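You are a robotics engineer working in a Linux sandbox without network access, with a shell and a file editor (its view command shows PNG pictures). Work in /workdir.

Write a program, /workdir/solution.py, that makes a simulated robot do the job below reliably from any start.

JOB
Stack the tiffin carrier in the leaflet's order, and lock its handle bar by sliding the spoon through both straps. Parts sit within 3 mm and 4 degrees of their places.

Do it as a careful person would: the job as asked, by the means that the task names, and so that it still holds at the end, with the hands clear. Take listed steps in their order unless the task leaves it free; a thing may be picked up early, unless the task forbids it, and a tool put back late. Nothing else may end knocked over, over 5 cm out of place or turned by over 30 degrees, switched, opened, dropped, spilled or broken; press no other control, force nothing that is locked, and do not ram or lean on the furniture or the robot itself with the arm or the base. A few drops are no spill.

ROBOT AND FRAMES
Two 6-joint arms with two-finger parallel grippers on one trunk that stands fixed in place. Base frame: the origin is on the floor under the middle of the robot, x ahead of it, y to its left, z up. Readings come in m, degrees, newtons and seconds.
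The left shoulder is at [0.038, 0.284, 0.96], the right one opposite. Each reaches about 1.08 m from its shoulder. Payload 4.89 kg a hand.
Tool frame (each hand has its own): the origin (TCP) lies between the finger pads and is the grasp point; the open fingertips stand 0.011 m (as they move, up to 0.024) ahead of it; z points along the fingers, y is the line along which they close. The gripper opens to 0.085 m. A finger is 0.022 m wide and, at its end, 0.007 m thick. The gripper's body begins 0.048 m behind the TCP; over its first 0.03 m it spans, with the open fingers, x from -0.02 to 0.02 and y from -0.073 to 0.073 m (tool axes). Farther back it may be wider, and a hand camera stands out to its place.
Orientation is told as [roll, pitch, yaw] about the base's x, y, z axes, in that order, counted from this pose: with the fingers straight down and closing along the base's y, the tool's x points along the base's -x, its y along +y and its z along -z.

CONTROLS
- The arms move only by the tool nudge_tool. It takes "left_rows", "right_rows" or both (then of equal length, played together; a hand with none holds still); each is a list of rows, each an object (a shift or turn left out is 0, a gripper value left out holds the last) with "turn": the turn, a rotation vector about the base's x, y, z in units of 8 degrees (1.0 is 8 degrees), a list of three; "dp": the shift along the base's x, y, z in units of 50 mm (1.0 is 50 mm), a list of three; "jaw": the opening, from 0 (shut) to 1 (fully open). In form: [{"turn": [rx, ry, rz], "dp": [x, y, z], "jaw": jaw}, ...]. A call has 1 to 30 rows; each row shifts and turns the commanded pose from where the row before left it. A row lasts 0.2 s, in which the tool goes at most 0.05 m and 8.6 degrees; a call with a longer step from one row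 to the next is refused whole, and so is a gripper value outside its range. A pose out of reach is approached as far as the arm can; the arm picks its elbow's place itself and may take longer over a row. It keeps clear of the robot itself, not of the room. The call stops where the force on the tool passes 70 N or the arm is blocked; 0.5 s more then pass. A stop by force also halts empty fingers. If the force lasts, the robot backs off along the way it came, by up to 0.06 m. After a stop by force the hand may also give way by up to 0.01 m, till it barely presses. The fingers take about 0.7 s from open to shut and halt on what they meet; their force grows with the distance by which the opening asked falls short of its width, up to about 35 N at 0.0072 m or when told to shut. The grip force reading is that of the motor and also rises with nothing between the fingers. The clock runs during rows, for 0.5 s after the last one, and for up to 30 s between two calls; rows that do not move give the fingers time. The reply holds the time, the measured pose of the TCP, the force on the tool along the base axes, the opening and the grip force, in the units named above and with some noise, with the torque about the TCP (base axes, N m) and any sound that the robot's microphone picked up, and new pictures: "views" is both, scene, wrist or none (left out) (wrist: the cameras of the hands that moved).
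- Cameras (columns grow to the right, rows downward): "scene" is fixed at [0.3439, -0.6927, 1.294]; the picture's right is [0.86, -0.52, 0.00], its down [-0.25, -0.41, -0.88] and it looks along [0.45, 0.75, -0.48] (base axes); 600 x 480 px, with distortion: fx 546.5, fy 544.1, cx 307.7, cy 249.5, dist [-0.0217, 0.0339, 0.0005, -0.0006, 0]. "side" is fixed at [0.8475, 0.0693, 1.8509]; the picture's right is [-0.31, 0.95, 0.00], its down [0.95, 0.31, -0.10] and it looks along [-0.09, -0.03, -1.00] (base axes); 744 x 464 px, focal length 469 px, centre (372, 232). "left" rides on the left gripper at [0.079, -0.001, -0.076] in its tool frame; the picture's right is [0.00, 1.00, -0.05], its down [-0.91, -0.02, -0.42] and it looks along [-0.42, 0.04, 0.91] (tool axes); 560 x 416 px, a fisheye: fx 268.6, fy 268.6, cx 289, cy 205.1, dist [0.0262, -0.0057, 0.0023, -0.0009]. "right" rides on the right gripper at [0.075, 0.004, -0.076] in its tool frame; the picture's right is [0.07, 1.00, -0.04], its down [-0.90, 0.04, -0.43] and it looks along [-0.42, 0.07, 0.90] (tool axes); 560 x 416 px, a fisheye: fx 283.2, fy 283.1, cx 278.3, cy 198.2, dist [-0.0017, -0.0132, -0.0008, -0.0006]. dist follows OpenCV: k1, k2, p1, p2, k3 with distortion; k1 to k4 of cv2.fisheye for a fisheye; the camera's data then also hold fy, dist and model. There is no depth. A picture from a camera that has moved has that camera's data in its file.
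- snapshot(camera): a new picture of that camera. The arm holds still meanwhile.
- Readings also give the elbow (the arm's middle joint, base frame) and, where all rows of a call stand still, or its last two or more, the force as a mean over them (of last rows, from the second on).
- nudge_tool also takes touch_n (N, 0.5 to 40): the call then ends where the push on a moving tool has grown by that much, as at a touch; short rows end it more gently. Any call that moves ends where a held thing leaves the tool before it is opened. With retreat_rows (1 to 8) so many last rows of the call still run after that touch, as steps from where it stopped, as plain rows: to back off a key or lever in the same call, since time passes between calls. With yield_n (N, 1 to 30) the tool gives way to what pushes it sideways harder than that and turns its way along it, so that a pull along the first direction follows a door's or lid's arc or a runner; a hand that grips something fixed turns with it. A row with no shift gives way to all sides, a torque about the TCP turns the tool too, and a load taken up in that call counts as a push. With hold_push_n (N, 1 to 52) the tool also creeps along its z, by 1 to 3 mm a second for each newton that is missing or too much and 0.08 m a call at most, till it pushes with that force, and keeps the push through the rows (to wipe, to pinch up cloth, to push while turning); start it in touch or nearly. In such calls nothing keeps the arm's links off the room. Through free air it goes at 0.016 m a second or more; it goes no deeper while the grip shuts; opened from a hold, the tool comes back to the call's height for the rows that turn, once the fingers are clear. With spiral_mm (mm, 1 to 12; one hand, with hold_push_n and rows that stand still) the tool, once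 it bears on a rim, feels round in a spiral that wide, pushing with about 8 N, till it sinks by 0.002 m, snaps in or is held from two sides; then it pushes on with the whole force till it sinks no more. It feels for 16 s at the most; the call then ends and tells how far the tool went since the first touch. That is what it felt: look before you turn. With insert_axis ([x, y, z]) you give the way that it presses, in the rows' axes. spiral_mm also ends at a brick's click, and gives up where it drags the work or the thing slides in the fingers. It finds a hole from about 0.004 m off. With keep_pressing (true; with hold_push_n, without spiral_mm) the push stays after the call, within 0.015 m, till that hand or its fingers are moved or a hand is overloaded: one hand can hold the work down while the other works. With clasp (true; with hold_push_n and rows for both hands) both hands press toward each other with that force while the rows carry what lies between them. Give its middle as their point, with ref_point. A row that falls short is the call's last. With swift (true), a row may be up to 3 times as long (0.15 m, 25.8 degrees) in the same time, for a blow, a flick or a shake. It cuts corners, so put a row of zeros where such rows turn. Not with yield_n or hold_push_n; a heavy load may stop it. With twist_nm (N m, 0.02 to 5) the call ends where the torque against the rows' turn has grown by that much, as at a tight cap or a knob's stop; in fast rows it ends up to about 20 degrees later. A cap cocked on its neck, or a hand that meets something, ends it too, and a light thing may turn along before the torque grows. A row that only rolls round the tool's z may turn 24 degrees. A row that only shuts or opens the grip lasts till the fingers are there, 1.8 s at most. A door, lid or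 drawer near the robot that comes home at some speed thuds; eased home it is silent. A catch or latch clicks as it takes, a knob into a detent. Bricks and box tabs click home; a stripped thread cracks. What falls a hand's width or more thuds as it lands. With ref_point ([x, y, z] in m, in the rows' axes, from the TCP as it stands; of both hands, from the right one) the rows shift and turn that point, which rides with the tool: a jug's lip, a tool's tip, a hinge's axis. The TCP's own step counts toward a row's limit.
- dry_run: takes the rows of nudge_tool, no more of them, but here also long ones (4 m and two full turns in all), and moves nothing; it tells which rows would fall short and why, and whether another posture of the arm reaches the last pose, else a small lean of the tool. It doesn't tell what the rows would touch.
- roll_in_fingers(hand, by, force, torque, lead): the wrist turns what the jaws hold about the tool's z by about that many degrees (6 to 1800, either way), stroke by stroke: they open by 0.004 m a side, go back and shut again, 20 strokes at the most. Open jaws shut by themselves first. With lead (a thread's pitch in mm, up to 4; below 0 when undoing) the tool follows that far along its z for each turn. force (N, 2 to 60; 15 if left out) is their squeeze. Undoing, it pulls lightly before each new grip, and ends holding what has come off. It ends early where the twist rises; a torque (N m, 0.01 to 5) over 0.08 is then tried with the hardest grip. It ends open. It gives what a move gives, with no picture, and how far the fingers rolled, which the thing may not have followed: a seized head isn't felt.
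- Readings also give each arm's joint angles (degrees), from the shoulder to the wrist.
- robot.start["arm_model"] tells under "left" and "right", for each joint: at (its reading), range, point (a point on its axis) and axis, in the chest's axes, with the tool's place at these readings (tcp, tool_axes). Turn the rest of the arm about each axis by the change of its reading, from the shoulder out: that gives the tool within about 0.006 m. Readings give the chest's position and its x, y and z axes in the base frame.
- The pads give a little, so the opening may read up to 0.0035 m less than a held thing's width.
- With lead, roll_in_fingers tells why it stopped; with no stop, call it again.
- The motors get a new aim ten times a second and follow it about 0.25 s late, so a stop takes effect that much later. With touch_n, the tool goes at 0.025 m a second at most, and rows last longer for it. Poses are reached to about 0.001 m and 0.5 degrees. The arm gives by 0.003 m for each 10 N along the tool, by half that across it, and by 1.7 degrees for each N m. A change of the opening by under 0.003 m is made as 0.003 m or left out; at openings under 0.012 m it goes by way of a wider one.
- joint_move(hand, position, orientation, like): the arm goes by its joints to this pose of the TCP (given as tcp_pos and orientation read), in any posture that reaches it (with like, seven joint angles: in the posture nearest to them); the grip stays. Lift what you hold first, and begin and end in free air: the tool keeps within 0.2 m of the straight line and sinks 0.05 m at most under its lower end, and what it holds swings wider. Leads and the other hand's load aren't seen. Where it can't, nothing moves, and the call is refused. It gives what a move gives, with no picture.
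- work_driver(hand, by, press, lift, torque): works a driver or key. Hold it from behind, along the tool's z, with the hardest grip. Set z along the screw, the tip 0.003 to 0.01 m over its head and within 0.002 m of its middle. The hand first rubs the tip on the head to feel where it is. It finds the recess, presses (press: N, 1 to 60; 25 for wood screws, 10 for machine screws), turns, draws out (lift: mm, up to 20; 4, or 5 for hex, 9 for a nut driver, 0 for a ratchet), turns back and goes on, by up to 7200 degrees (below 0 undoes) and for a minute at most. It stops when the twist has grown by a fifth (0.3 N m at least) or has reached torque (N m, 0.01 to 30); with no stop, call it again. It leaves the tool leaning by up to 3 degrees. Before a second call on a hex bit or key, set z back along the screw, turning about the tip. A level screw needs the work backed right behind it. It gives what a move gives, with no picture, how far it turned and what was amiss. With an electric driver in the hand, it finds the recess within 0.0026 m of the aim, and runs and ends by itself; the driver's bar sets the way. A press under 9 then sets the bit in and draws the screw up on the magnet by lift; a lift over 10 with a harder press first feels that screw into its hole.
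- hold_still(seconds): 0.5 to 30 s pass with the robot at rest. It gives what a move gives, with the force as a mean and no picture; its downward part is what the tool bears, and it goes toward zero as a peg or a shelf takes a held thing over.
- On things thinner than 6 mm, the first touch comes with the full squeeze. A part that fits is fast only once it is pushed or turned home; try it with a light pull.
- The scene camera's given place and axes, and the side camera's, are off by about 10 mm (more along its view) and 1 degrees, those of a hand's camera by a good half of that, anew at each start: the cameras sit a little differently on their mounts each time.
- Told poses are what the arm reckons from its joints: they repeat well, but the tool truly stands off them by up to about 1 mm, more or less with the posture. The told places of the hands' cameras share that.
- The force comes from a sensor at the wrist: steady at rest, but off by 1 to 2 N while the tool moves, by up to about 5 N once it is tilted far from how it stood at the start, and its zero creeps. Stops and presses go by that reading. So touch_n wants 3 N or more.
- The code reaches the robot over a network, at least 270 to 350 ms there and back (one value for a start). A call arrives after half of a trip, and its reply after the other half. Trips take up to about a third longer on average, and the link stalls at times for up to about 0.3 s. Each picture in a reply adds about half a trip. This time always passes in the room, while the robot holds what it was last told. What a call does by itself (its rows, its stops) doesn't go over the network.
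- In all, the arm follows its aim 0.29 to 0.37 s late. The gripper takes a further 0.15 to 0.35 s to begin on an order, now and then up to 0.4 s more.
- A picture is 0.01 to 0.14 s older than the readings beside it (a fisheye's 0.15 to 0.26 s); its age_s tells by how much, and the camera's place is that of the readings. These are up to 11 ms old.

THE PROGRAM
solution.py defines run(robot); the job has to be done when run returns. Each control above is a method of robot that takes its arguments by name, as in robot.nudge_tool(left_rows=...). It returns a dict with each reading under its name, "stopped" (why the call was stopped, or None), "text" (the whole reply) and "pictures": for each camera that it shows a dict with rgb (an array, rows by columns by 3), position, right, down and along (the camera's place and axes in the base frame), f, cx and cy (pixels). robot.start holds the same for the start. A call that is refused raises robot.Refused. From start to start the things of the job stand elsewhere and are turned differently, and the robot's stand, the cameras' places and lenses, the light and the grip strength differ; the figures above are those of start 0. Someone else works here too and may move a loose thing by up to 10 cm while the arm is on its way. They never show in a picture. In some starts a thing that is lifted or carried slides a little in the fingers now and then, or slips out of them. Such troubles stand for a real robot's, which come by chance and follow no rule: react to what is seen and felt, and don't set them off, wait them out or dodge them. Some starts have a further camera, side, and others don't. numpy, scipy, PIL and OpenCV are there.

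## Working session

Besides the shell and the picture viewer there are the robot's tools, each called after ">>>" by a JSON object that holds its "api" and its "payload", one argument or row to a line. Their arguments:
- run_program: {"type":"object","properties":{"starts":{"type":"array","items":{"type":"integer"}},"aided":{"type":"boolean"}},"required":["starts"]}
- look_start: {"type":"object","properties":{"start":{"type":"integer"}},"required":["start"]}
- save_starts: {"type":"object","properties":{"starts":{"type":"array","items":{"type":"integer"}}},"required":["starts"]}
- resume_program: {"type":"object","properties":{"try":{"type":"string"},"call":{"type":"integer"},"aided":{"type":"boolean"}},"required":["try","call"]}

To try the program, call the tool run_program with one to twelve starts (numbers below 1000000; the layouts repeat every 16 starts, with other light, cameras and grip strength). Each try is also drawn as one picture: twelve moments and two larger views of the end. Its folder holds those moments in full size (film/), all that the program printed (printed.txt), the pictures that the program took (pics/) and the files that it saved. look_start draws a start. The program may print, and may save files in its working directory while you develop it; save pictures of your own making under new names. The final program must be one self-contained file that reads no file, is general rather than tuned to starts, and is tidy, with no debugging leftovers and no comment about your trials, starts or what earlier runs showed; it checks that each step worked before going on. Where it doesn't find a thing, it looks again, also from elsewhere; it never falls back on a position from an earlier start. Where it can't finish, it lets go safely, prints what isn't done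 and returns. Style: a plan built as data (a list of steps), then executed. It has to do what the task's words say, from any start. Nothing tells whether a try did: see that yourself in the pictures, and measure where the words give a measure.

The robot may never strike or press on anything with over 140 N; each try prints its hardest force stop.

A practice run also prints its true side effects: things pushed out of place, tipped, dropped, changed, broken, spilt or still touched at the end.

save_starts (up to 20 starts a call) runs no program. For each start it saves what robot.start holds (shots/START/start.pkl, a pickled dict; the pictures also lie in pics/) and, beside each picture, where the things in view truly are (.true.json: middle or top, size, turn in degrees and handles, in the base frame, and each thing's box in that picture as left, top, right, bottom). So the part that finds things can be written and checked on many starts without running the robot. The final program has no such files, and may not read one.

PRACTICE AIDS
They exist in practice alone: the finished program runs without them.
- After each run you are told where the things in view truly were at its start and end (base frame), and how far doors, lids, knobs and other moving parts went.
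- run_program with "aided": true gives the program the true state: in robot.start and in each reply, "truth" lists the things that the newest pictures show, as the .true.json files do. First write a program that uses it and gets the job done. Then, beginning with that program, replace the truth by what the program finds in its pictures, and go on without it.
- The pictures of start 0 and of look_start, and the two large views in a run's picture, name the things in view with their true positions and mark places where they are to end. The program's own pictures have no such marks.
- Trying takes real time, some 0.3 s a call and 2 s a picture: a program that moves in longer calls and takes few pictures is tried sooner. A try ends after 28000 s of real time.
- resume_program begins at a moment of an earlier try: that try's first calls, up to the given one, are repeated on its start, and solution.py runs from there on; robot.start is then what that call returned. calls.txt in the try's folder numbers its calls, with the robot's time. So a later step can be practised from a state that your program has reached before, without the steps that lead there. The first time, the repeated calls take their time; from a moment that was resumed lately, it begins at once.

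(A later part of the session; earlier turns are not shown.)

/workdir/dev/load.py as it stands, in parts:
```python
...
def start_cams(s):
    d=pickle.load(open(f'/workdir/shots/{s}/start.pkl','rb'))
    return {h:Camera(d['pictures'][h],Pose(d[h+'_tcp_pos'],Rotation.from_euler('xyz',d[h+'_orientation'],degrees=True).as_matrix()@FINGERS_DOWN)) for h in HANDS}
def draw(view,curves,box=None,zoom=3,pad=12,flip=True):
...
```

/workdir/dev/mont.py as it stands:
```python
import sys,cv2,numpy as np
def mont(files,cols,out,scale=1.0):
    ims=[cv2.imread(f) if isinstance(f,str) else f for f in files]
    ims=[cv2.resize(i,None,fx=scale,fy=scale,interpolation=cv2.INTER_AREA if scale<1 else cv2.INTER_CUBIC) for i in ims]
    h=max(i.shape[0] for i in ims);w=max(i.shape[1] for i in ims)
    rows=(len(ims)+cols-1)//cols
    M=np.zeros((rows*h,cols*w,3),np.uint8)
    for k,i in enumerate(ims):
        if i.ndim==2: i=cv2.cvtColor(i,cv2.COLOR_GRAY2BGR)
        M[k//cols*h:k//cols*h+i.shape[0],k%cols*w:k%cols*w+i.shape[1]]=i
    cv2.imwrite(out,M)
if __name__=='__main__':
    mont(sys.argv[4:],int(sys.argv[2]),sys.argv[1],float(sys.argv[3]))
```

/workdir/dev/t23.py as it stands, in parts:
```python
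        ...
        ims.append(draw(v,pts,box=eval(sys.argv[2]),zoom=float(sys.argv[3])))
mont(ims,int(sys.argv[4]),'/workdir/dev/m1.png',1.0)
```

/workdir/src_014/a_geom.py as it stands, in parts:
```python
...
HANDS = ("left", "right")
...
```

>>> {"api": "save_starts", "payload": {
  "starts": [140,141,142,143,144,145,146,147,148,149,150,151,152,153,154,155,156,157,158,159]
}}

```text
shots/140: start.pkl, pics/000_scene.true.json, pics/000_right.true.json, pics/000_left.true.json, pics/000_side.true.json
shots/141: start.pkl, pics/000_scene.true.json, pics/000_right.true.json, pics/000_left.true.json, pics/000_side.true.json
shots/142: start.pkl, pics/000_scene.true.json, pics/000_right.true.json, pics/000_left.true.json, pics/000_side.true.json
shots/143: start.pkl, pics/000_scene.true.json, pics/000_right.true.json, pics/000_left.true.json, pics/000_side.true.json
shots/144: start.pkl, pics/000_scene.true.json, pics/000_right.true.json, pics/000_left.true.json, pics/000_side.true.json
shots/145: start.pkl, pics/000_scene.true.json, pics/000_right.true.json, pics/000_left.true.json, pics/000_side.true.json
shots/146: start.pkl, pics/000_scene.true.json, pics/000_right.true.json, pics/000_left.true.json, pics/000_side.true.json
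shots/147: start.pkl, pics/000_scene.true.json, pics/000_right.true.json, pics/000_left.true.json, pics/000_side.true.json
shots/148: start.pkl, pics/000_scene.true.json, pics/000_right.true.json, pics/000_left.true.json, pics/000_side.true.json
shots/149: start.pkl, pics/000_scene.true.json, pics/000_right.true.json, pics/000_left.true.json, pics/000_side.true.json
shots/150: start.pkl, pics/000_scene.true.json, pics/000_right.true.json, pics/000_left.true.json, pics/000_side.true.json
shots/151: start.pkl, pics/000_scene.true.json, pics/000_right.true.json, pics/000_left.true.json, pics/000_side.true.json
shots/152: start.pkl, pics/000_scene.true.json, pics/000_right.true.json, pics/000_left.true.json, pics/000_side.true.json
shots/153: start.pkl, pics/000_scene.true.json, pics/000_right.true.json, pics/000_left.true.json, pics/000_side.true.json
shots/154: start.pkl, pics/000_scene.true.json, pics/000_right.true.json, pics/000_left.true.json, pics/000_side.true.json
shots/155: start.pkl, pics/000_scene.true.json, pics/000_right.true.json, pics/000_left.true.json, pics/000_side.true.json
shots/156: start.pkl, pics/000_scene.true.json, pics/000_right.true.json, pics/000_left.true.json, pics/000_side.true.json
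shots/157: start.pkl, pics/000_scene.true.json, pics/000_right.true.json, pics/000_left.true.json, pics/000_side.true.json
shots/158: start.pkl, pics/000_scene.true.json, pics/000_right.true.json, pics/000_left.true.json, pics/000_side.true.json
shots/159: start.pkl, pics/000_scene.true.json, pics/000_right.true.json, pics/000_left.true.json, pics/000_side.true.json
```

>>> {"api": "save_starts", "payload": {
  "starts": [160,161,162,163,164,165,166,167,168,169,170,171,172,173,174,175,176,177,178,179]
}}

```text
shots/160: start.pkl, pics/000_scene.true.json, pics/000_right.true.json, pics/000_left.true.json, pics/000_side.true.json
shots/161: start.pkl, pics/000_scene.true.json, pics/000_right.true.json, pics/000_left.true.json, pics/000_side.true.json
shots/162: start.pkl, pics/000_scene.true.json, pics/000_right.true.json, pics/000_left.true.json, pics/000_side.true.json
shots/163: start.pkl, pics/000_scene.true.json, pics/000_right.true.json, pics/000_left.true.json, pics/000_side.true.json
shots/164: start.pkl, pics/000_scene.true.json, pics/000_right.true.json, pics/000_left.true.json, pics/000_side.true.json
shots/165: start.pkl, pics/000_scene.true.json, pics/000_right.true.json, pics/000_left.true.json, pics/000_side.true.json
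shots/166: start.pkl, pics/000_scene.true.json, pics/000_right.true.json, pics/000_left.true.json, pics/000_side.true.json
shots/167: start.pkl, pics/000_scene.true.json, pics/000_right.true.json, pics/000_left.true.json, pics/000_side.true.json
shots/168: start.pkl, pics/000_scene.true.json, pics/000_right.true.json, pics/000_left.true.json, pics/000_side.true.json
shots/169: start.pkl, pics/000_scene.true.json, pics/000_right.true.json, pics/000_left.true.json, pics/000_side.true.json
shots/170: start.pkl, pics/000_scene.true.json, pics/000_right.true.json, pics/000_left.true.json, pics/000_side.true.json
shots/171: start.pkl, pics/000_scene.true.json, pics/000_right.true.json, pics/000_left.true.json, pics/000_side.true.json
shots/172: start.pkl, pics/000_scene.true.json, pics/000_right.true.json, pics/000_left.true.json, pics/000_side.true.json
shots/173: start.pkl, pics/000_scene.true.json, pics/000_right.true.json, pics/000_left.true.json, pics/000_side.true.json
shots/174: start.pkl, pics/000_scene.true.json, pics/000_right.true.json, pics/000_left.true.json, pics/000_side.true.json
shots/175: start.pkl, pics/000_scene.true.json, pics/000_right.true.json, pics/000_left.true.json, pics/000_side.true.json
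shots/176: start.pkl, pics/000_scene.true.json, pics/000_right.true.json, pics/000_left.true.json, pics/000_side.true.json
shots/177: start.pkl, pics/000_scene.true.json, pics/000_right.true.json, pics/000_left.true.json, pics/000_side.true.json
shots/178: start.pkl, pics/000_scene.true.json, pics/000_right.true.json, pics/000_left.true.json, pics/000_side.true.json
shots/179: start.pkl, pics/000_scene.true.json, pics/000_right.true.json, pics/000_left.true.json, pics/000_side.true.json
```

```bash
cd /workdir/dev && cat > t29.py <<'E'
from load import *
ims=[]
for s in range(100,180):
    d=pickle.load(open(f'/workdir/shots/{s}/start.pkl','rb'))
    im=np.vstack([cv2.resize(np.ascontiguousarray(d['pictures'][h]['rgb'][::-1,::-1,::-1][70:250,100:460]),None,fx=.5,fy=.45,interpolation=cv2.INTER_AREA) for h in HANDS])
    cv2.putText(im,str(s),(2,14),0,0.5,(255,255,255),1); ims.append(im)
mont(ims,10,'/workdir/dev/m1.png',0.9)
E
python t29.py
```

```text
(no output)
```

View /workdir/dev/m1.png

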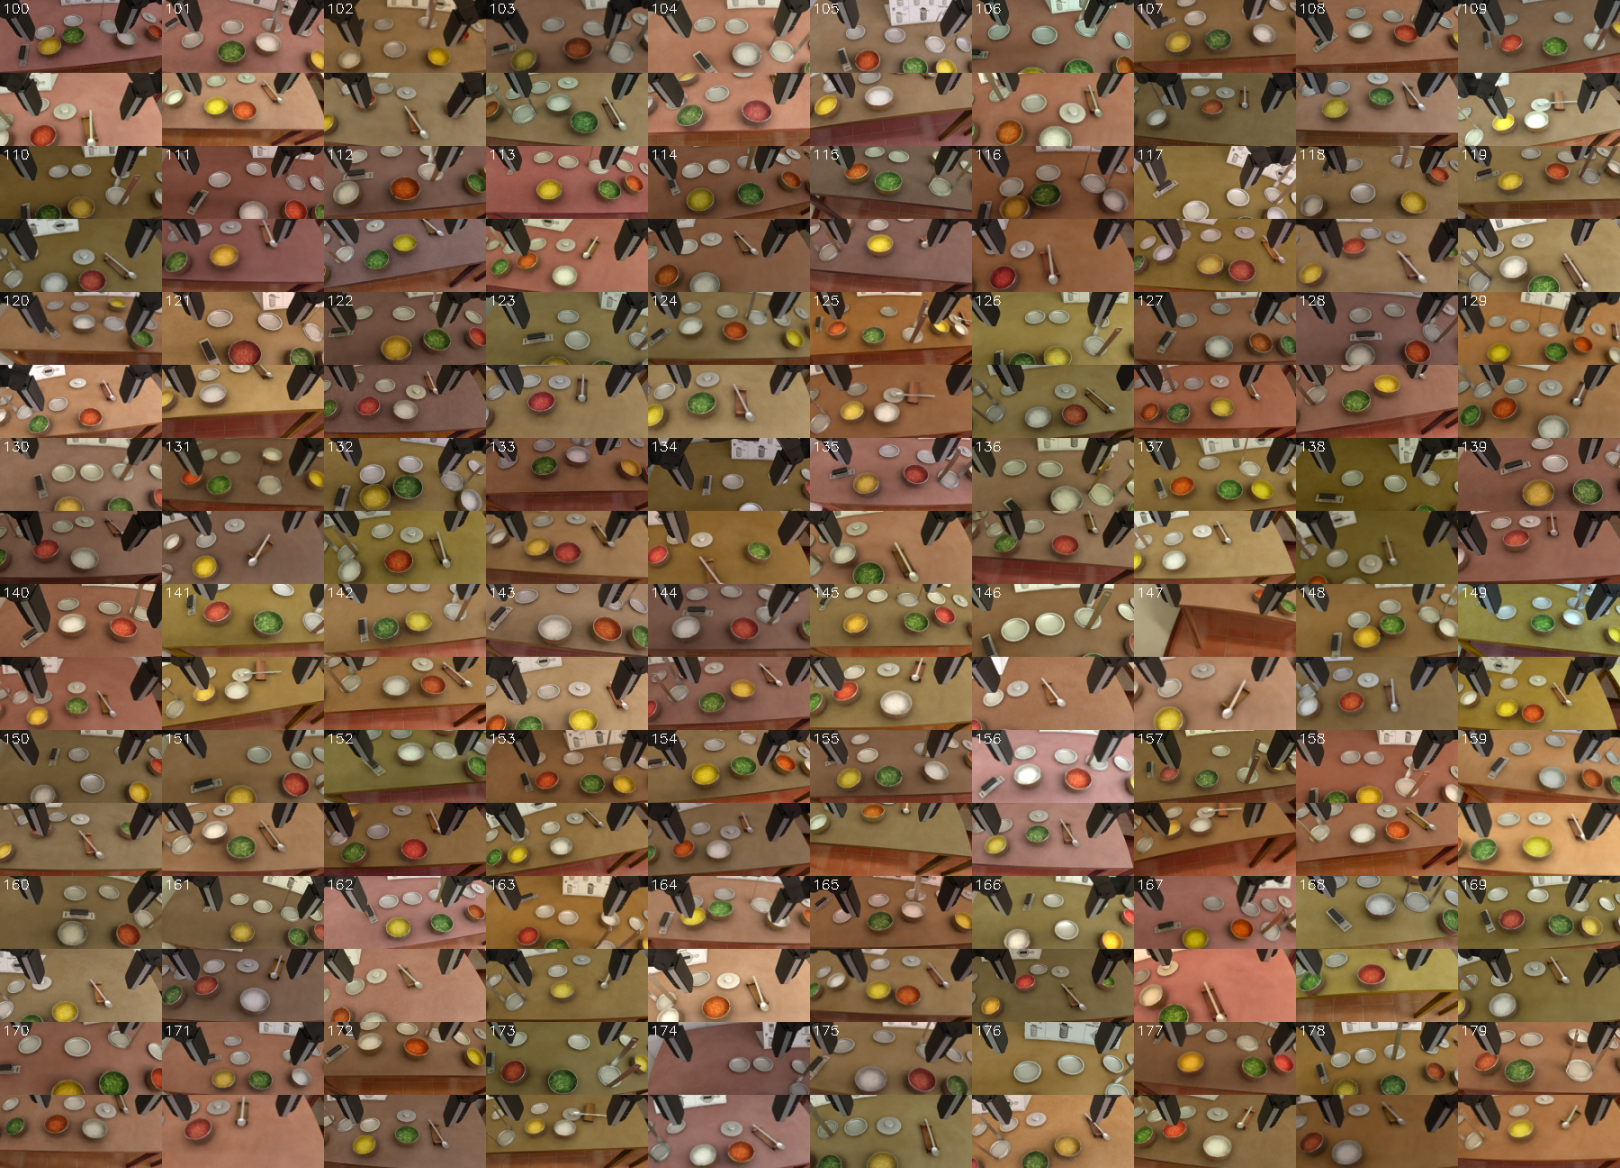

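```bash
cd /workdir && ls && wc -l src/*.py dev/*.py && cat src/a_geom.py src/b_view.py src/c_fit.py
```

```text
dev
pics
runs
shots
solution.py
src
src_014
start0
   155 src/a_geom.py
   108 src/b_view.py
   152 src/c_fit.py
   158 src/d_arm.py
   104 src/e_parts.py
    47 src/f_chart.py
   210 src/g_scene.py
    65 src/h_leaflet.py
   137 src/i_planner.py
   519 src/j_job.py
    35 dev/collect.py
     6 dev/ed.py
    59 dev/kin.py
    21 dev/lay.py
    34 dev/load.py
    13 dev/mont.py
     6 dev/show.py
    17 dev/st.py
     8 dev/summ.py
     9 dev/t1.py
    17 dev/t10.py
    23 dev/t11.py
     4 dev/t12.py
     6 dev/t13.py
    20 dev/t14.py
     8 dev/t15.py
    15 dev/t16.py
    18 dev/t17.py
    13 dev/t18.py
    10 dev/t19.py
    36 dev/t2.py
     9 dev/t20.py
    19 dev/t21.py
    16 dev/t22.py
     9 dev/t23.py
    23 dev/t24.py
    24 dev/t25.py
    23 dev/t26.py
    16 dev/t27.py
    18 dev/t28.py
     7 dev/t29.py
    37 dev/t3.py
    15 dev/t4.py
    19 dev/t5.py
    10 dev/t6.py
    13 dev/t7.py
    15 dev/t8.py
    27 dev/t9.py
    40 dev/tr.py
    67 dev/trace.py
    11 dev/x1.py
    47 dev/xlib.py
  2498 total
import itertools

import cv2
import numpy as np
from scipy import fft, ndimage, optimize
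from scipy.sparse import csgraph
from scipy.spatial.distance import cdist
from scipy.spatial.transform import Rotation

HANDS = ("left", "right")
UP = np.array([0.0, 0.0, 1.0])
FINGERS_DOWN = np.diag([-1.0, 1.0, -1.0])
FULL_GAP = 0.085


# ---------------------------------------------------------------- geometry

def turn(vector):
    """Rotation matrix of a rotation vector in radians."""
    return cv2.Rodrigues(np.asarray(vector, float).reshape(3, 1))[0]


def turn_vector(matrix):
    return Rotation.from_matrix(matrix).as_rotvec()


def about_z(degrees):
    return turn(UP * np.radians(degrees))


def heading(degrees):
    """Level unit vector."""
    return about_z(degrees)[:, 0]


def bearing(vector):
    return float(np.degrees(np.arctan2(vector[1], vector[0])))


def wrap(degrees, period=360.0):
    return (degrees + period / 2) % period - period / 2


def length(vector):
    return float(np.linalg.norm(vector))


def flat(vector):
    return np.array([vector[0], vector[1], 0.0])


class Pose:
    """A place and a set of axes. a * b is b, given in a's frame, seen from outside."""

    def __init__(self, p=(0.0, 0.0, 0.0), R=None):
        self.p = np.array(p, float)
        self.R = np.eye(3) if R is None else np.array(R, float)

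    def __mul__(self, other):
        return Pose(self.p + self.R @ other.p, self.R @ other.R)

    def __call__(self, points):
        return np.asarray(points, float) @ self.R.T + self.p

    def inverse(self):
        return Pose(-self.R.T @ self.p, self.R.T)

    def shifted(self, vector):
        return Pose(self.p + vector, self.R)

    def raised(self, by):
        return self.shifted(UP * by)

    def at_height(self, z):
        return Pose([self.p[0], self.p[1], z], self.R)

    def nudged(self, change):
        """Shifted by change[:3] and turned on the spot by change[3:]."""
        return Pose(self.p + change[:3], turn(change[3:6]) @ self.R)

    def towards(self, other, share):
        return self.nudged(share * self.change_to(other))

    def change_to(self, other):
        return np.concatenate([other.p - self.p, turn_vector(other.R @ self.R.T)])

    def angle_to(self, other):
        return float(np.degrees(length(self.change_to(other)[3:])))

    @property
    def yaw(self):
        return bearing(self.R[:, 0])

    @property
    def tilt(self):
        return float(np.degrees(np.arccos(np.clip(self.R[2, 2], -1, 1))))


def tool_axes(yaw, lean=0.0):
    """Fingers down, the camera looking toward yaw; lean swings the fingers that way too."""
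    return about_z(yaw) @ turn([0, -np.radians(lean), 0]) @ FINGERS_DOWN


def tip_reach(gap):
    """How far the fingertips stand ahead of the TCP at this opening."""
    link = 0.05715
    return 0.0247 - link + np.sqrt(link ** 2 - (gap / 2 - 0.006) ** 2)


def box_points(xs, ys, zs):
    return np.array(list(itertools.product(xs, ys, zs)), float)


class Solid:
    """A box, or an upright cylinder, about the origin of a pose."""

    def __init__(self, pose, half, cylinder=False):
        self.pose, self.half, self.cylinder = pose, np.asarray(half, float), cylinder

    def distance(self, points):
        local = np.abs((points - self.pose.p) @ self.pose.R)
        if self.cylinder:
            over = np.stack([np.hypot(local[..., 0], local[..., 1]), local[..., 2]], -1) - self.half[1:]
        else:
            over = local - self.half
        return np.linalg.norm(np.maximum(over, 0), axis=-1) + np.minimum(over.max(-1), 0)

    def skin(self):
        """Points that outline the solid."""
        if self.cylinder:
            return self.pose([heading(a) * self.half + UP * self.half * z for a in range(0, 360, 15) for z in (-1, 1)])
        return self.pose(box_points(*(np.linspace(-half, half, 2 + int(half / 0.01)) for half in self.half)))

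    def hides(self, eye, points):
        """Whether the lines of sight pass through the solid, more than just by its skin."""
        half = self.half - np.minimum(0.0007, self.half / 3)
        start, way = (eye - self.pose.p) @ self.pose.R, (points - eye) @ self.pose.R + 1e-12
        ends = np.sort([(-half - start) / way, (half - start) / way], axis=0)
        enter, leave = ends[0].max(1), ends[1].min(1)
        if self.cylinder:
            square = (way[:, :2] ** 2).sum(1)
            middle = -(way[:, :2] @ start[:2]) / square
            span = np.sqrt(np.maximum(middle ** 2 + (half[0] ** 2 - start[:2] @ start[:2]) / square, 0))
            enter, leave = np.maximum(enter, middle - span), np.minimum(leave, middle + span)
        return np.maximum(enter, 0) < np.minimum(leave, 1)


def clusters(points, reach, least=3):
    """Index lists of points that lie together, the largest group first."""
    near = np.linalg.norm(points[:, None] - points[None], axis=2) < reach
    groups = []
    while near.sum(1).max(initial=0) >= least:
        groups.append(np.flatnonzero(near[near.sum(1).argmax()]))
        near[groups[-1]], near[:, groups[-1]] = False, False
    return groups


# ---------------------------------------------------------------- pictures

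def told_camera(picture):
    axes = np.column_stack([picture["right"], picture["down"], picture["along"]])
    u, _, vt = np.linalg.svd(axes)
    return Pose(picture["position"], u @ vt)


def sample(image, uv):
    """Bilinear values of an image at pixel places of shape (a, b, 2)."""
    return cv2.remap(image, np.asarray(uv, np.float32), None, cv2.INTER_LINEAR,
                     borderMode=cv2.BORDER_CONSTANT)


def edge_directions(image, blur, contrast):
    """Per pixel (cos 2a, sin 2a) of the colour edge's normal, fading out for weak edges."""
    image = cv2.GaussianBlur(image, (0, 0), 0.7)
    gx = cv2.Scharr(image, cv2.CV_32F, 1, 0) / 32
    gy = cv2.Scharr(image, cv2.CV_32F, 0, 1) / 32
    tensor = np.dstack([(gx * gx - gy * gy).sum(2), 2 * (gx * gy).sum(2), (gx * gx + gy * gy).sum(2)])
    tensor = cv2.GaussianBlur(tensor, (0, 0), blur)
    return tensor[..., :2] / (tensor[..., 2:] + contrast ** 2)


def lens_mask(rgb):
    height, width = rgb.shape[:2]
    radius = np.hypot(*np.meshgrid(np.arange(width) - width / 2, np.arange(height) - height / 2)) / width
    lit = (radius < 0.43) | (radius < 0.51) & (cv2.blur(rgb.max(2), (5, 5)) > 8)
    return ndimage.binary_erosion(lit, iterations=5).astype(np.uint8)


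def gripper_blocks(gap):
    """Convex pieces of the gripper in the tool frame."""
    half, tip = gap / 2, tip_reach(gap)
    knuckle = 0.042 + 0.8 * half
    pieces = [(0.018, [(0, -0.05), (0.03, -0.05), (0.04, -0.075), (0, -0.075)]),
              (0.011, [(half, tip), (half + 0.008, tip), (half + 0.014, tip - 0.038), (half, tip - 0.038)]),
              (0.014, [(half + 0.002, tip - 0.037), (half + 0.012, tip - 0.037), (half + 0.029, tip - 0.043),
                       (knuckle, -0.065), (0.012, -0.07)]),
              (0.019, [(half + 0.004, tip - 0.045), (half + 0.014, tip - 0.045), (0.022, -0.07), (0.008, -0.07)])]
    return [np.array([(x, side * y, z) for x in (-width, width) for y, z in outline])
            for width, outline in pieces for side in (-1, 1)]


class Camera:
    """A hand's fisheye camera. mount is its pose in the tool frame, improved by calibration."""

    def __init__(self, picture, tool):
        self.told_mount = tool.inverse() * told_camera(picture)
        self.mount = self.told_mount
        self.swell = np.array([0.2, 0.7])
        self.focal = np.array([picture["f"], picture.get("fy", picture["f"])], float)
        self.centre = np.array([picture["cx"], picture["cy"]], float)
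        self.dist = np.array(picture.get("dist", np.zeros(4)), float)[:4]
        self.lens, self.masks = lens_mask(picture["rgb"]), {}

    def bend(self, angle):
        k, square = self.dist, angle * angle
        return angle * (1 + square * (k[0] + square * (k[1] + square * (k[2] + square * k[3]))))

    def pixels(self, points):
        """Pixel places of points in the camera's own frame."""
        radius = np.maximum(np.hypot(points[..., 0], points[..., 1]), 1e-9)
        angle = np.minimum(np.arctan2(radius, points[..., 2]), 1.5)
        return points[..., :2] * (self.bend(angle) / radius)[..., None] * self.focal + self.centre

    def shows(self, pixels, gap):
        """Whether these pixels show neither this hand's gripper nor the lens's dark corners."""
        key = (self.mount, round(gap, 3))
        if key not in self.masks:
            mask = self.lens.copy()
            for piece in gripper_blocks(gap):
                hull = cv2.convexHull(np.round(self.pixels(self.mount.inverse()(piece))).astype(np.int32))
                cv2.fillConvexPoly(mask, hull, 0)
                cv2.polylines(mask, [hull], True, 0, 24 if self.mount is self.told_mount else 8)
            self.masks[key] = mask.astype(np.float32)
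        grid = pixels if pixels.ndim == 3 else pixels[None]
        return sample(self.masks[key], grid).reshape(pixels.shape[:-1]) > 0.99


class View:
    """One picture of a hand camera, with the tool's pose and the opening at that moment."""

    def __init__(self, picture, camera, gap):
        self.camera, self.gap = camera, gap
        self.tool = told_camera(picture) * camera.told_mount.inverse()
        self.rgb = np.ascontiguousarray(picture["rgb"]).astype(np.float32)
        self.log = np.log(self.rgb + 12)
        self._directions = None

    @property
    def eye(self):
        return self.tool * self.camera.mount

    def project(self, points, mount=None):
        eye = self.tool * (mount or self.camera.mount)
        return self.camera.pixels((points - eye.p) @ eye.R)

    @property
    def directions(self):
        if self._directions is None:
            self._directions = edge_directions(self.log, 1.0, 0.04)
        return self._directions

    def shows(self, pixels):
        return self.camera.shows(pixels, self.gap)


# ---------------------------------------------------------------- fitting edges

class Outline:
    """Points on a part's edges, each with the edge's direction and the side where the metal ends."""

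    def __init__(self, points, along, outward=None):
        self.points = np.asarray(points, float)
        self.along = np.broadcast_to(along, self.points.shape).astype(float)
        self.outward = np.broadcast_to(0.0 if outward is None else outward, self.points.shape).astype(float)

    def __add__(self, other):
        return Outline(np.vstack([self.points, other.points]), np.vstack([self.along, other.along]),
                       np.vstack([self.outward, other.outward]))

    def __getitem__(self, keep):
        return Outline(self.points[keep], self.along[keep], self.outward[keep])

    def unsided(self):
        return Outline(self.points, self.along)

    def widened(self, by):
        return Outline(self.points + by * self.outward, self.along, self.outward)

    def placed(self, pose, scale=1.0):
        return Outline(pose(self.points * scale), self.along @ pose.R.T, self.outward @ pose.R.T)


def oval(x, long, short, z, count=36):
    """An ellipse about (x, 0, z), beginning at its -x end."""
    angle = np.arange(count) * 2 * np.pi / count - np.pi
    ring = np.column_stack([np.cos(angle), np.sin(angle), np.zeros(count)])
    out = ring / [long, short, 1]
    out /= np.linalg.norm(out, axis=1, keepdims=True)
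    return Outline(ring * [long, short, 1] + [x, 0, z], np.cross(UP, out), out)


def circle(radius, z):
    return oval(0.0, radius, radius, z, 72)


def line(a, b, count, outward=None):
    a, b = np.array(a, float), np.array(b, float)
    share = (np.arange(count)[:, None] + 0.5) / count
    return Outline(a + share * (b - a), (b - a) / length(b - a), outward)


def joined(outlines):
    return sum(outlines[1:], outlines[0])


def polygon(corners, z, spacing=0.003):
    """Level edges through corners given counterclockwise."""
    sides = []
    for a, b in zip(corners, corners[1:]):
        way = flat(np.subtract(b, a))
        sides.append(line([*a, z], [*b, z], int(length(way) / spacing) + 1, np.cross(way, UP) / length(way)))
    return joined(sides)


def agreement(views, outlines):
    """How well the edges in the views run along the outlines, one for each view, from -1 to 1."""
    total, count = 0.0, 10
    for view, outline in zip(views, outlines):
        pixels = view.project(outline.points)
        along = view.project(outline.points + 1e-4 * outline.along) - pixels
        angle = 2 * np.arctan2(along[:, 1], along[:, 0])
        found, seen = sample(view.directions, pixels[:, None])[:, 0], view.shows(pixels)
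        total -= (found[:, 0] * np.cos(angle) + found[:, 1] * np.sin(angle)) @ seen
        count += seen.sum()
    return total / count


class EdgeSearch:
    """The colour steps that a view shows across an outline, within reach pixels of it."""

    STEP, KEPT = 0.5, 4

    def __init__(self, view, outline, reach, mount):
        pixels = view.project(outline.points, mount)
        along = view.project(outline.points + 1e-4 * outline.along, mount) - pixels
        along /= np.linalg.norm(along, axis=1, keepdims=True) + 1e-12
        normal = along[:, ::-1] * [1, -1]
        side = ((view.project(outline.points + 1e-4 * outline.outward, mount) - pixels) * normal).sum(1)
        normal[side < 0] *= -1
        offsets = np.arange(-reach - 2.5, reach + 2.6, self.STEP)
        across = pixels[:, None] + offsets[None, :, None] * normal[:, None]
        profile = sum(sample(view.rgb, across + k * along[:, None]) for k in (-1.2, 0, 1.2)) / 3
        slope = ndimage.gaussian_filter1d(profile, 1.2, axis=1, order=1) / self.STEP
        size = np.sqrt((slope ** 2 * [0.6, 0.8, 1.6]).sum(2))
        relative = slope / (profile + 12)
        strength = np.linalg.norm(relative, axis=2)
        metal_ends = 0.6 * relative[..., 0] - relative[..., 2]
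        peak = (size >= np.roll(size, 1, 1)) & (size > np.roll(size, -1, 1)) & (np.abs(offsets) <= reach)
        peak &= (side == 0)[:, None] | (metal_ends > 0)
        peak &= view.shows(across)
        worth = np.where(peak, strength ** 2 / (strength ** 2 + 0.06 ** 2), 0)
        best = np.argsort(-worth, axis=1)[:, :self.KEPT].clip(1, len(offsets) - 2)
        rows = np.arange(len(pixels))[:, None]
        before, at, after = size[rows, best - 1], size[rows, best], size[rows, best + 1]
        vertex = np.clip((before - after) / np.minimum(2 * (before + after - 2 * at), -1e-9), -1, 1)
        self.seen = view.shows(pixels)
        self.pixels, self.normal, self.sided = pixels, normal, side != 0
        self.offsets = offsets[best] + vertex * self.STEP
        self.worth = worth[rows, best] * self.seen[:, None]

    def across(self, pixels):
        return ((pixels - self.pixels) * self.normal).sum(1)

    def match(self, across, width):
        """For each point, the way to the likeliest step and how far that step is to be trusted."""
        miss = self.offsets - across[:, None]
        weight = self.worth * np.exp(-0.5 * (miss / width) ** 2)
        rows, best = np.arange(len(miss)), weight.argmax(1)
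        return miss[rows, best], weight[rows, best]


class Fit:
    """Fits parameters, starting from zero with the given spreads, so that outlines lie on edges.

    scene(x) lists (view, outline in the base frame, camera mount or None, swell in pixels).
    """

    def __init__(self, scene, spread, reach=5.0, start=None):
        spread = np.asarray(spread, float)
        free = np.flatnonzero(spread > 0)
        x = np.zeros(len(spread)) if start is None else np.array(start, float)

        def across(x):
            return [search.across(view.project(outline.points, mount)) + swell * search.sided
                    for search, (view, outline, mount, swell) in zip(searches, scene(x))]

        for span, widths in ((reach, np.geomspace(reach * 0.7, 1.2, 6)), (3.0, (1.2, 0.9, 0.7, 0.7))):
            searches = [EdgeSearch(view, outline, span, mount) for view, outline, mount, _ in scene(x)]
            here = np.concatenate(across(x))
            steps = np.diag(spread * 1e-3)[free]
            slopes = np.array([np.concatenate(across(x + step)) - here for step in steps]).reshape(len(free), len(here))
            slopes = slopes.T * 1e3
            for width in widths:
                matches = [search.match(a, width) for search, a in zip(searches, across(x))]
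                miss, weight = (np.concatenate(column) for column in zip(*matches))
                weighted = slopes.T * weight / max(width, 1.0) ** 2
                normal = weighted @ slopes + np.eye(len(free))
                x[free] += spread[free] * np.linalg.solve(normal, weighted @ miss - x[free] / spread[free])
        matches = [search.match(a, 1.0) for search, a in zip(searches, across(x))]
        self.x = x
        self.error = np.zeros(len(x))
        self.error[free] = spread[free] * np.sqrt(np.diag(np.linalg.inv(normal)))
        self.seen = np.array([search.seen.sum() for search in searches])
        self.found = np.array([weight.sum() for _, weight in matches])
        self.support = float(self.found.sum() / max(self.seen.sum(), 20))
```

```bash
cd /workdir && cat src/d_arm.py src/e_parts.py src/f_chart.py
```

```text
# ---------------------------------------------------------------- arms

class Trouble(Exception):
    """A step did not work."""


def gripper_balls(gap):
    """Balls (x, y, z, radius) that fill the gripper and its camera, in the tool frame."""
    half, tip = gap / 2, tip_reach(gap)
    balls = [(0, 0, z, 0.042) for z in (-0.088, -0.115, -0.145, -0.175)]
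    balls += [(0.088, 0, -0.094, 0.028), (0.058, 0, -0.112, 0.02), (-0.04, 0, -0.11, 0.021), (-0.04, 0, -0.135, 0.021)]
    for side, x in itertools.product((-1, 1), (-1, 1)):
        balls += [(x * 0.006, side * (half + 0.004), tip - back, 0.006) for back in (0.005, 0.014)]
        balls += [(x * 0.005, side * (half + 0.007), tip - 0.027, 0.009)]
        balls += [(x * 0.006, side * (half + 0.017), tip - 0.048, 0.015)]
        balls += [(x * 0.005, side * (0.032 + half / 2), z, 0.019) for z in (-0.045, -0.068)]
    return np.array(balls)


class Arm:
    """One arm with its gripper and camera. Paths are lists of (x, y, z, swing x, swing y, yaw).

    load is the part in the hand, hold its pose in the tool frame and grip the way it was taken.
    """

    UPPER, LOWER, SIDEWAYS, WRIST, HAND = 0.425, 0.392, 0.134, 0.1, 0.242
    STRETCH, ROLL = 0.805, np.radians(170)

    def __init__(self, robot, hand):
        self.robot, self.hand = robot, hand
        self.side = 1 if hand == "left" else -1
        self.reading = robot.start
        self.base = np.add(robot.start["chest position"], robot.start["arm_model"][hand]["point"][0])
        self.aim, self.rest = self.pose, Pose([0.48, 0.36 * self.side, 1.08], tool_axes(0))
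        self.load = self.hold = self.grip = None
        self.camera = Camera(self.picture(), self.pose)

    @property
    def pose(self):
        angles = Rotation.from_euler("xyz", self.reading[self.hand + "_orientation"], degrees=True)
        return Pose(self.reading[self.hand + "_tcp_pos"], angles.as_matrix() @ FINGERS_DOWN)

    @property
    def gap(self):
        return self.reading[self.hand + "_finger_gap"]

    def picture(self):
        return self.robot.snapshot(camera=self.hand)["pictures"][self.hand]

    def look(self):
        return View(self.picture(), self.camera, self.gap)

    def station(self, pose):
        """A pose as a path's point, its yaw counted so that the wrist never passes its stop."""
        axis = np.cross(-UP, pose.R[:, 2])
        swing = axis / max(length(axis), 1e-9) * np.arctan2(length(axis), -pose.R[2, 2])
        ahead = bearing(pose.p - self.base) + 9 * self.side
        yaw = ahead + wrap(bearing(-turn(-swing) @ pose.R[:, 0]) - ahead)
        return np.array([*pose.p, *swing[:2], np.radians(yaw)])

    @staticmethod
    def trace(path, step, degrees):
        """Places and axes of the tool along a path, its start included."""
        stations = [path[0]]
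        for a, b in zip(path, path[1:]):
            angle = np.degrees(length(b[3:5] - a[3:5]) + abs(b[5] - a[5]))
            count = int(np.ceil(max(length(b[:3] - a[:3]) / step, angle / degrees, 1)))
            stations += list(np.linspace(a, b, count + 1)[1:])
        stations = np.array(stations)
        axes = Rotation.from_rotvec(stations[:, 3:] * [1, 1, 0]) * Rotation.from_rotvec(stations[:, 3:] * UP)
        return stations[:, :3], axes.as_matrix() @ FINGERS_DOWN

    def body(self, places, axes, carried):
        """For each tool pose: balls along the arm and what it carries, their radii, and the reach to spare."""
        knuckle = places - self.HAND * axes[:, :, 2]
        out = knuckle - self.base
        lead = np.arcsin(np.clip(self.SIDEWAYS / np.hypot(out[:, 0], out[:, 1]), -1, 1))
        angle = np.arctan2(out[:, 1], out[:, 0]) + self.side * lead
        across = np.column_stack([-np.sin(angle), np.cos(angle), 0 * angle])
        stem = np.cross(axes[:, :, 2], across)
        slant = np.linalg.norm(stem, axis=1)
        stem /= slant[:, None] + 1e-9
        outer = self.side * across
        bend = knuckle - self.WRIST * stem
        wrist = bend + self.SIDEWAYS * outer
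        span = np.linalg.norm(wrist - self.base, axis=1)[:, None]
        chord = (wrist - self.base) / span
        foot = (span ** 2 + self.UPPER ** 2 - self.LOWER ** 2) / (2 * span)
        elbow = self.base + foot * chord + np.sqrt(np.maximum(self.UPPER ** 2 - foot ** 2, 0)) * np.cross(chord, across)
        links = [(elbow, wrist, 12), (wrist + 0.02 * outer, bend, 5), (bend - 0.025 * stem, knuckle, 4),
                 (knuckle - 0.025 * axes[:, :, 2], knuckle + 0.045 * axes[:, :, 2], 3)]
        centres = [np.linspace(a, b, count, axis=1) for a, b, count in links]
        centres = np.concatenate(centres + [carried[:, :3] @ axes.transpose(0, 2, 1) + places[:, None]], 1)
        radii = np.concatenate([np.full(centres.shape[1] - len(carried), 0.046), carried[:, 3]])
        free = (-(stem * axes[:, :, 0]).sum(1) > np.cos(self.ROLL)) & (slant > 0.4)
        return centres, radii, np.where(free, self.STRETCH - span[:, 0], -1.0)

    def play(self, rows, **options):
        self.reading = self.robot.nudge_tool(**{self.hand + "_rows": rows}, **options)
        stopped = self.reading["stopped"]
        if self.load:
            self.load.pose = self.pose * self.hold
            if "left the tool" in (stopped or "") or self.gap < self.grip.width / 2:
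                part, self.load, self.aim = self.load, None, self.pose
                raise Trouble(f"the {part.label} slipped out of the fingers")
        return stopped

    def follow(self, path, step=0.04, degrees=8.0, gap=None, touch=None):
        """Moves along a path that starts at the aim. Returns whether a touch of that many newtons ended it."""
        poses = [Pose(p, R) for p, R in zip(*self.trace(path, step, degrees))]
        changes = [a.change_to(b) for a, b in zip(poses, poses[1:])]
        rows = [{"dp": (c[:3] / 0.05).tolist(), "turn": (np.degrees(c[3:]) / 8).tolist()} for c in changes]
        if gap is not None:
            rows[0]["jaw"] = float(np.clip(gap / FULL_GAP, 0, 1))
        rows.append({"dp": [0.0, 0.0, 0.0]})
        options = {} if touch is None else {"touch_n": touch}
        stopped = None
        while rows and not stopped:
            stopped, rows = self.play(rows[:30], **options), rows[30:]
        short = length(self.pose.p - poses[-1].p) > 0.006 or self.pose.angle_to(poses[-1]) > 3
        self.aim = self.pose if stopped or short else poses[-1].towards(self.pose, 0.5)
        if stopped and touch:
            return True
        if short:
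            raise Trouble(f"the {self.hand} arm stopped short")
        return False

    def through(self, *poses):
        return [self.station(pose) for pose in poses]

    def move(self, *goals, **manner):
        """Moves in straight lines."""
        return self.follow(self.through(self.aim, *goals), **manner)

    def settle(self, goal):
        """Moves a short way, and on until the readings agree with the goal."""
        for _ in range(3):
            self.move(goal, step=0.01, degrees=3)
            if length(self.pose.p - goal.p) < 0.0005:
                break

    def lower(self, goal, beyond, force=3.0, creep=0.004):
        """Feels its way down, creeping near the goal. Returns how far above it that ends.

        The sensor errs in motion, so an early touch counts only when it comes again.
        """
        for _ in range(2):
            rises = np.arange(min(creep, self.aim.p[2] - goal.p[2]), -beyond, -0.001)
            self.move(*map(goal.raised, [*rises, -beyond]), step=0.005, touch=force)
            height = self.pose.p[2] - goal.p[2]
            if height < 0.0025:
                break
        return height

    def open_to(self, gap):
        self.play([{"jaw": float(np.clip(gap / FULL_GAP, 0, 1))}])


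# ---------------------------------------------------------------- the carrier's parts
# Sizes are nominal. The survey measures the scale that they all share.

STRAP_X, STRAP_HALF_WIDTH, STRAP_HALF_THICKNESS, STRAP_TOP = 0.0496, 0.0093, 0.0011, 0.1953
SLOT_Z = 0.1829
SPOON_END, SPOON_HOME, SPOON_PLAY = 0.0875, 0.015, 0.002


def block(x, y, low, high, middle=0.0):
    return Solid(Pose([middle, 0, (low + high) / 2]), [x, y, (high - low) / 2])


def drum(radius, low, high):
    return Solid(Pose([0, 0, (low + high) / 2]), [radius, radius, (high - low) / 2], cylinder=True)


def strap_edges(eye):
    """The straps' contours as seen from a place in the frame's own axes."""
    edges = []
    for x in (-STRAP_X, STRAP_X):
        near = np.sign(eye[0] - x) * STRAP_HALF_THICKNESS
        for y in (-STRAP_HALF_WIDTH, STRAP_HALF_WIDTH):
            corner = x - near * np.sign(y * (eye[1] - y))
            edges.append(line([corner, y, 0.01], [corner, y, 0.19], 24))
        out, front = np.array([np.sign(x), 0, 0]), np.array([0, np.sign(eye[1]) or 1, 0])
        top, half = np.array([x, 0, STRAP_TOP]), out * STRAP_HALF_THICKNESS
        crest, shoulder = 0.0055 * front, STRAP_HALF_WIDTH * front - 0.0043 * UP
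        edges += [line(top + half - crest, top + half + crest, 8, out), line(top - crest - half, top - crest + half, 4, -front)]
        edges += [line(top + side * half + crest, top + side * half + shoulder, 4, side * out) for side in (-1, 1)]
    return joined(edges)


def rectangle(x, y, z):
    return polygon([(x, -y), (x, y), (-x, y), (-x, -y), (x, -y)], z)


class Shape:
    """rim: the level edge by which a part is found. marks: further edges that tell it from others.

    period: the turn that leaves it unchanged, 0 if it is round. lifts: heights at which it may lie.
    """

    def __init__(self, name, rim, solids, marks=None, period=0, lifts=(0.0,)):
        self.name, self.rim, self.solids, self.marks, self.period, self.lifts = name, rim, solids, marks, period, lifts
        self.height = max(solid.pose.p[2] + solid.half[2] for solid in solids)
        self.rim_z = rim.points[:, 2].mean()
        self.radius = np.hypot(*rim.points[:, :2].T).max()


TIER = Shape("tier", circle(0.0455, 0.0439), [drum(0.0455, 0, 0.0439)])
DIVIDER = Shape("divider plate", circle(0.0466, 0.0106), [drum(0.0466, 0.008, 0.0106), drum(0.042, 0, 0.008)],
                marks=circle(0.038, 0.007))
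LID = Shape("lid", circle(0.0464, 0.0096), [drum(0.0464, 0, 0.0096), drum(0.015, 0, 0.024)], marks=circle(0.015, 0.024))
FRAME = Shape("frame", circle(0.0509, 0.0029),
              [drum(0.0509, 0, 0.0029), *(block(STRAP_HALF_THICKNESS, STRAP_HALF_WIDTH, 0, STRAP_TOP, x)
                                          for x in (-STRAP_X, STRAP_X))], period=180)
BAR = Shape("handle bar", rectangle(0.06, 0.0162, 0.0028),
            [block(0.06, 0.0162, 0, 0.0028), block(0.028, 0.0105, 0, 0.023), block(0.0335, 0.0115, 0.022, 0.0344)],
            marks=rectangle(0.0335, 0.0115, 0.031), period=180)
SPOON = Shape("spoon", polygon([(0.049, 0.0045), (-0.0805, 0.0045), (-SPOON_END, 0.0018), (-SPOON_END, -0.0018),
                                (-0.0805, -0.0045), (0.049, -0.0045)], 0.0015) + oval(0.0692, 0.0183, 0.0138, 0.0015)[3:-2],
              [block(0.069, 0.0045, -0.0015, 0.0015, -0.0185), block(0.013, 0.009, -0.005, 0.0, 0.069)],
              period=360, lifts=(0.024, 0.004))
NEEDED = {TIER: 4, DIVIDER: 3, LID: 1, FRAME: 1, BAR: 1, SPOON: 1}
ABOVE_LAST = {TIER: 0.0025, DIVIDER: 0.035, LID: 0.037, BAR: 0.024}
SEATING_FORCES = {TIER: (3, 7), DIVIDER: (3, 10), LID: (20, 45), BAR: (3, 5)}


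class Grip:
    """A way to hold a part. tool: the tool's pose in the part's axes, made from the place of the fingertips.

    The openings: ready to come and go, tight as asked for to hold, width as then read.
    feel: how far the fingers go on to find the ground under them.
    """

    def __init__(self, lean, yaw, tips, ready, width, tight=0.0, feel=0.0):
        axes = tool_axes(yaw, lean)
        corner = 0.011 * np.sin(np.radians(lean)) if feel else 0.0
        self.tool = Pose(tips - axes[:, 2] * tip_reach(width), axes).raised(corner)
        self.lean, self.ready, self.width, self.tight, self.feel = lean, ready, width, tight, feel
        self.stretch = tip_reach(ready) - tip_reach(width)


def grips(part, lean):
    """Tiers are pinched by the wall, plates held from inside, the frame by a strap's faces or edges."""
    def at(x, z):
        return np.array([x, 0, z]) * part.scale

    if part.shape is TIER:
        return [Grip(lean, yaw, at(0.0438, 0.031), 0.024, 0.0033) for yaw in (90, -90)]
    if part.shape is DIVIDER:
        inside = 0.078 * part.scale - 0.0097
        return [Grip(lean, 0, at(0, 0.0045), inside - 0.009, inside, tight=inside, feel=0.004)]
    if part.shape is LID:
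        return [Grip(lean, 0, at(0, 0.014), 0.056, 0.0337 * part.scale)]
    if part.shape is BAR:
        by_the_ends = [Grip(lean, 90, at(0, 0.022), FULL_GAP, 0.068 * part.scale)] if lean > 20 else []
        return [Grip(lean, 0, at(0, 0.022), 0.047, 0.0248 * part.scale)] + by_the_ends
    if part.shape is SPOON:
        return [Grip(lean, yaw, at(0.0405, -0.0015), 0.021, 0.0085, feel=0.0015) for yaw in (180, 0)]
    return ([Grip(lean, yaw, at(STRAP_X, 0.167), 0.026, 0.0026) for yaw in (90, -90)]
            + [Grip(lean, 180, at(STRAP_X, 0.167), 0.042, 0.018 * part.scale)])


# ---------------------------------------------------------------- searching the table

class Chart:
    """A grid over the table, on which pictures are laid flat and searched for rims."""

    def __init__(self, middle, half_sizes, cell=0.0015):
        self.cell = cell
        self.size = tuple(fft.next_fast_len(int(2 * half / cell)) for half in half_sizes)
        axes = [middle[k] + (np.arange(n) - n / 2) * cell for k, n in enumerate(self.size)]
        self.grid = np.stack(np.meshgrid(*axes, [0.0], indexing="ij"), -1)[:, :, 0].astype(np.float32)

    def edges(self, views, z):
        """Spectrum of the direction in which metal ends, averaged over the views, at height z."""
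        total, weights = 0, 0.02
        for view in views:
            points = self.grid + UP * z
            pixels = view.project(points)
            log = sample(view.log, pixels)
            metal = cv2.GaussianBlur(log[..., 2] - 0.6 * log[..., 0], (0, 0), 0.8)
            fall = -(np.gradient(metal, axis=0) + 1j * np.gradient(metal, axis=1))
            steep = (view.eye.p[2] - z) / np.linalg.norm(points - view.eye.p, axis=2)
            weight = view.shows(pixels) * np.clip(2 * steep - 1, 0, 1)
            total, weights = total + weight * fall / np.sqrt(np.abs(fall) ** 2 + 0.02 ** 2), weights + weight
        return fft.fft2((total / weights).astype(np.complex64))

    def match(self, edges, rim):
        """For every cell, how well the rim fits there, from -1 to 1."""
        template = np.zeros(self.size, np.complex64)
        cells = np.round(rim.points[:, :2] / self.cell).astype(int)
        np.add.at(template, tuple(-cells.T), (rim.outward[:, 0] - 1j * rim.outward[:, 1]) / len(cells))
        return fft.ifft2(edges * fft.fft2(template)).real

    def peaks(self, edges, rims, least, apart=0.06):
        """(score, place, index of the rim) for the best fits, the best first."""
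        best, index = np.full(self.size, -1, np.float32), np.zeros(self.size, int)
        for k, rim in enumerate(rims):
            score = self.match(edges, rim)
            index[score > best] = k
            best = np.maximum(best, score)
        found = []
        while best.max() > least:
            cell = np.unravel_index(best.argmax(), self.size)
            found.append((float(best[cell]), self.grid[cell].astype(float), int(index[cell])))
            cv2.circle(best, (int(cell[1]), int(cell[0])), int(apart / self.cell), -1, -1)
        return found
```

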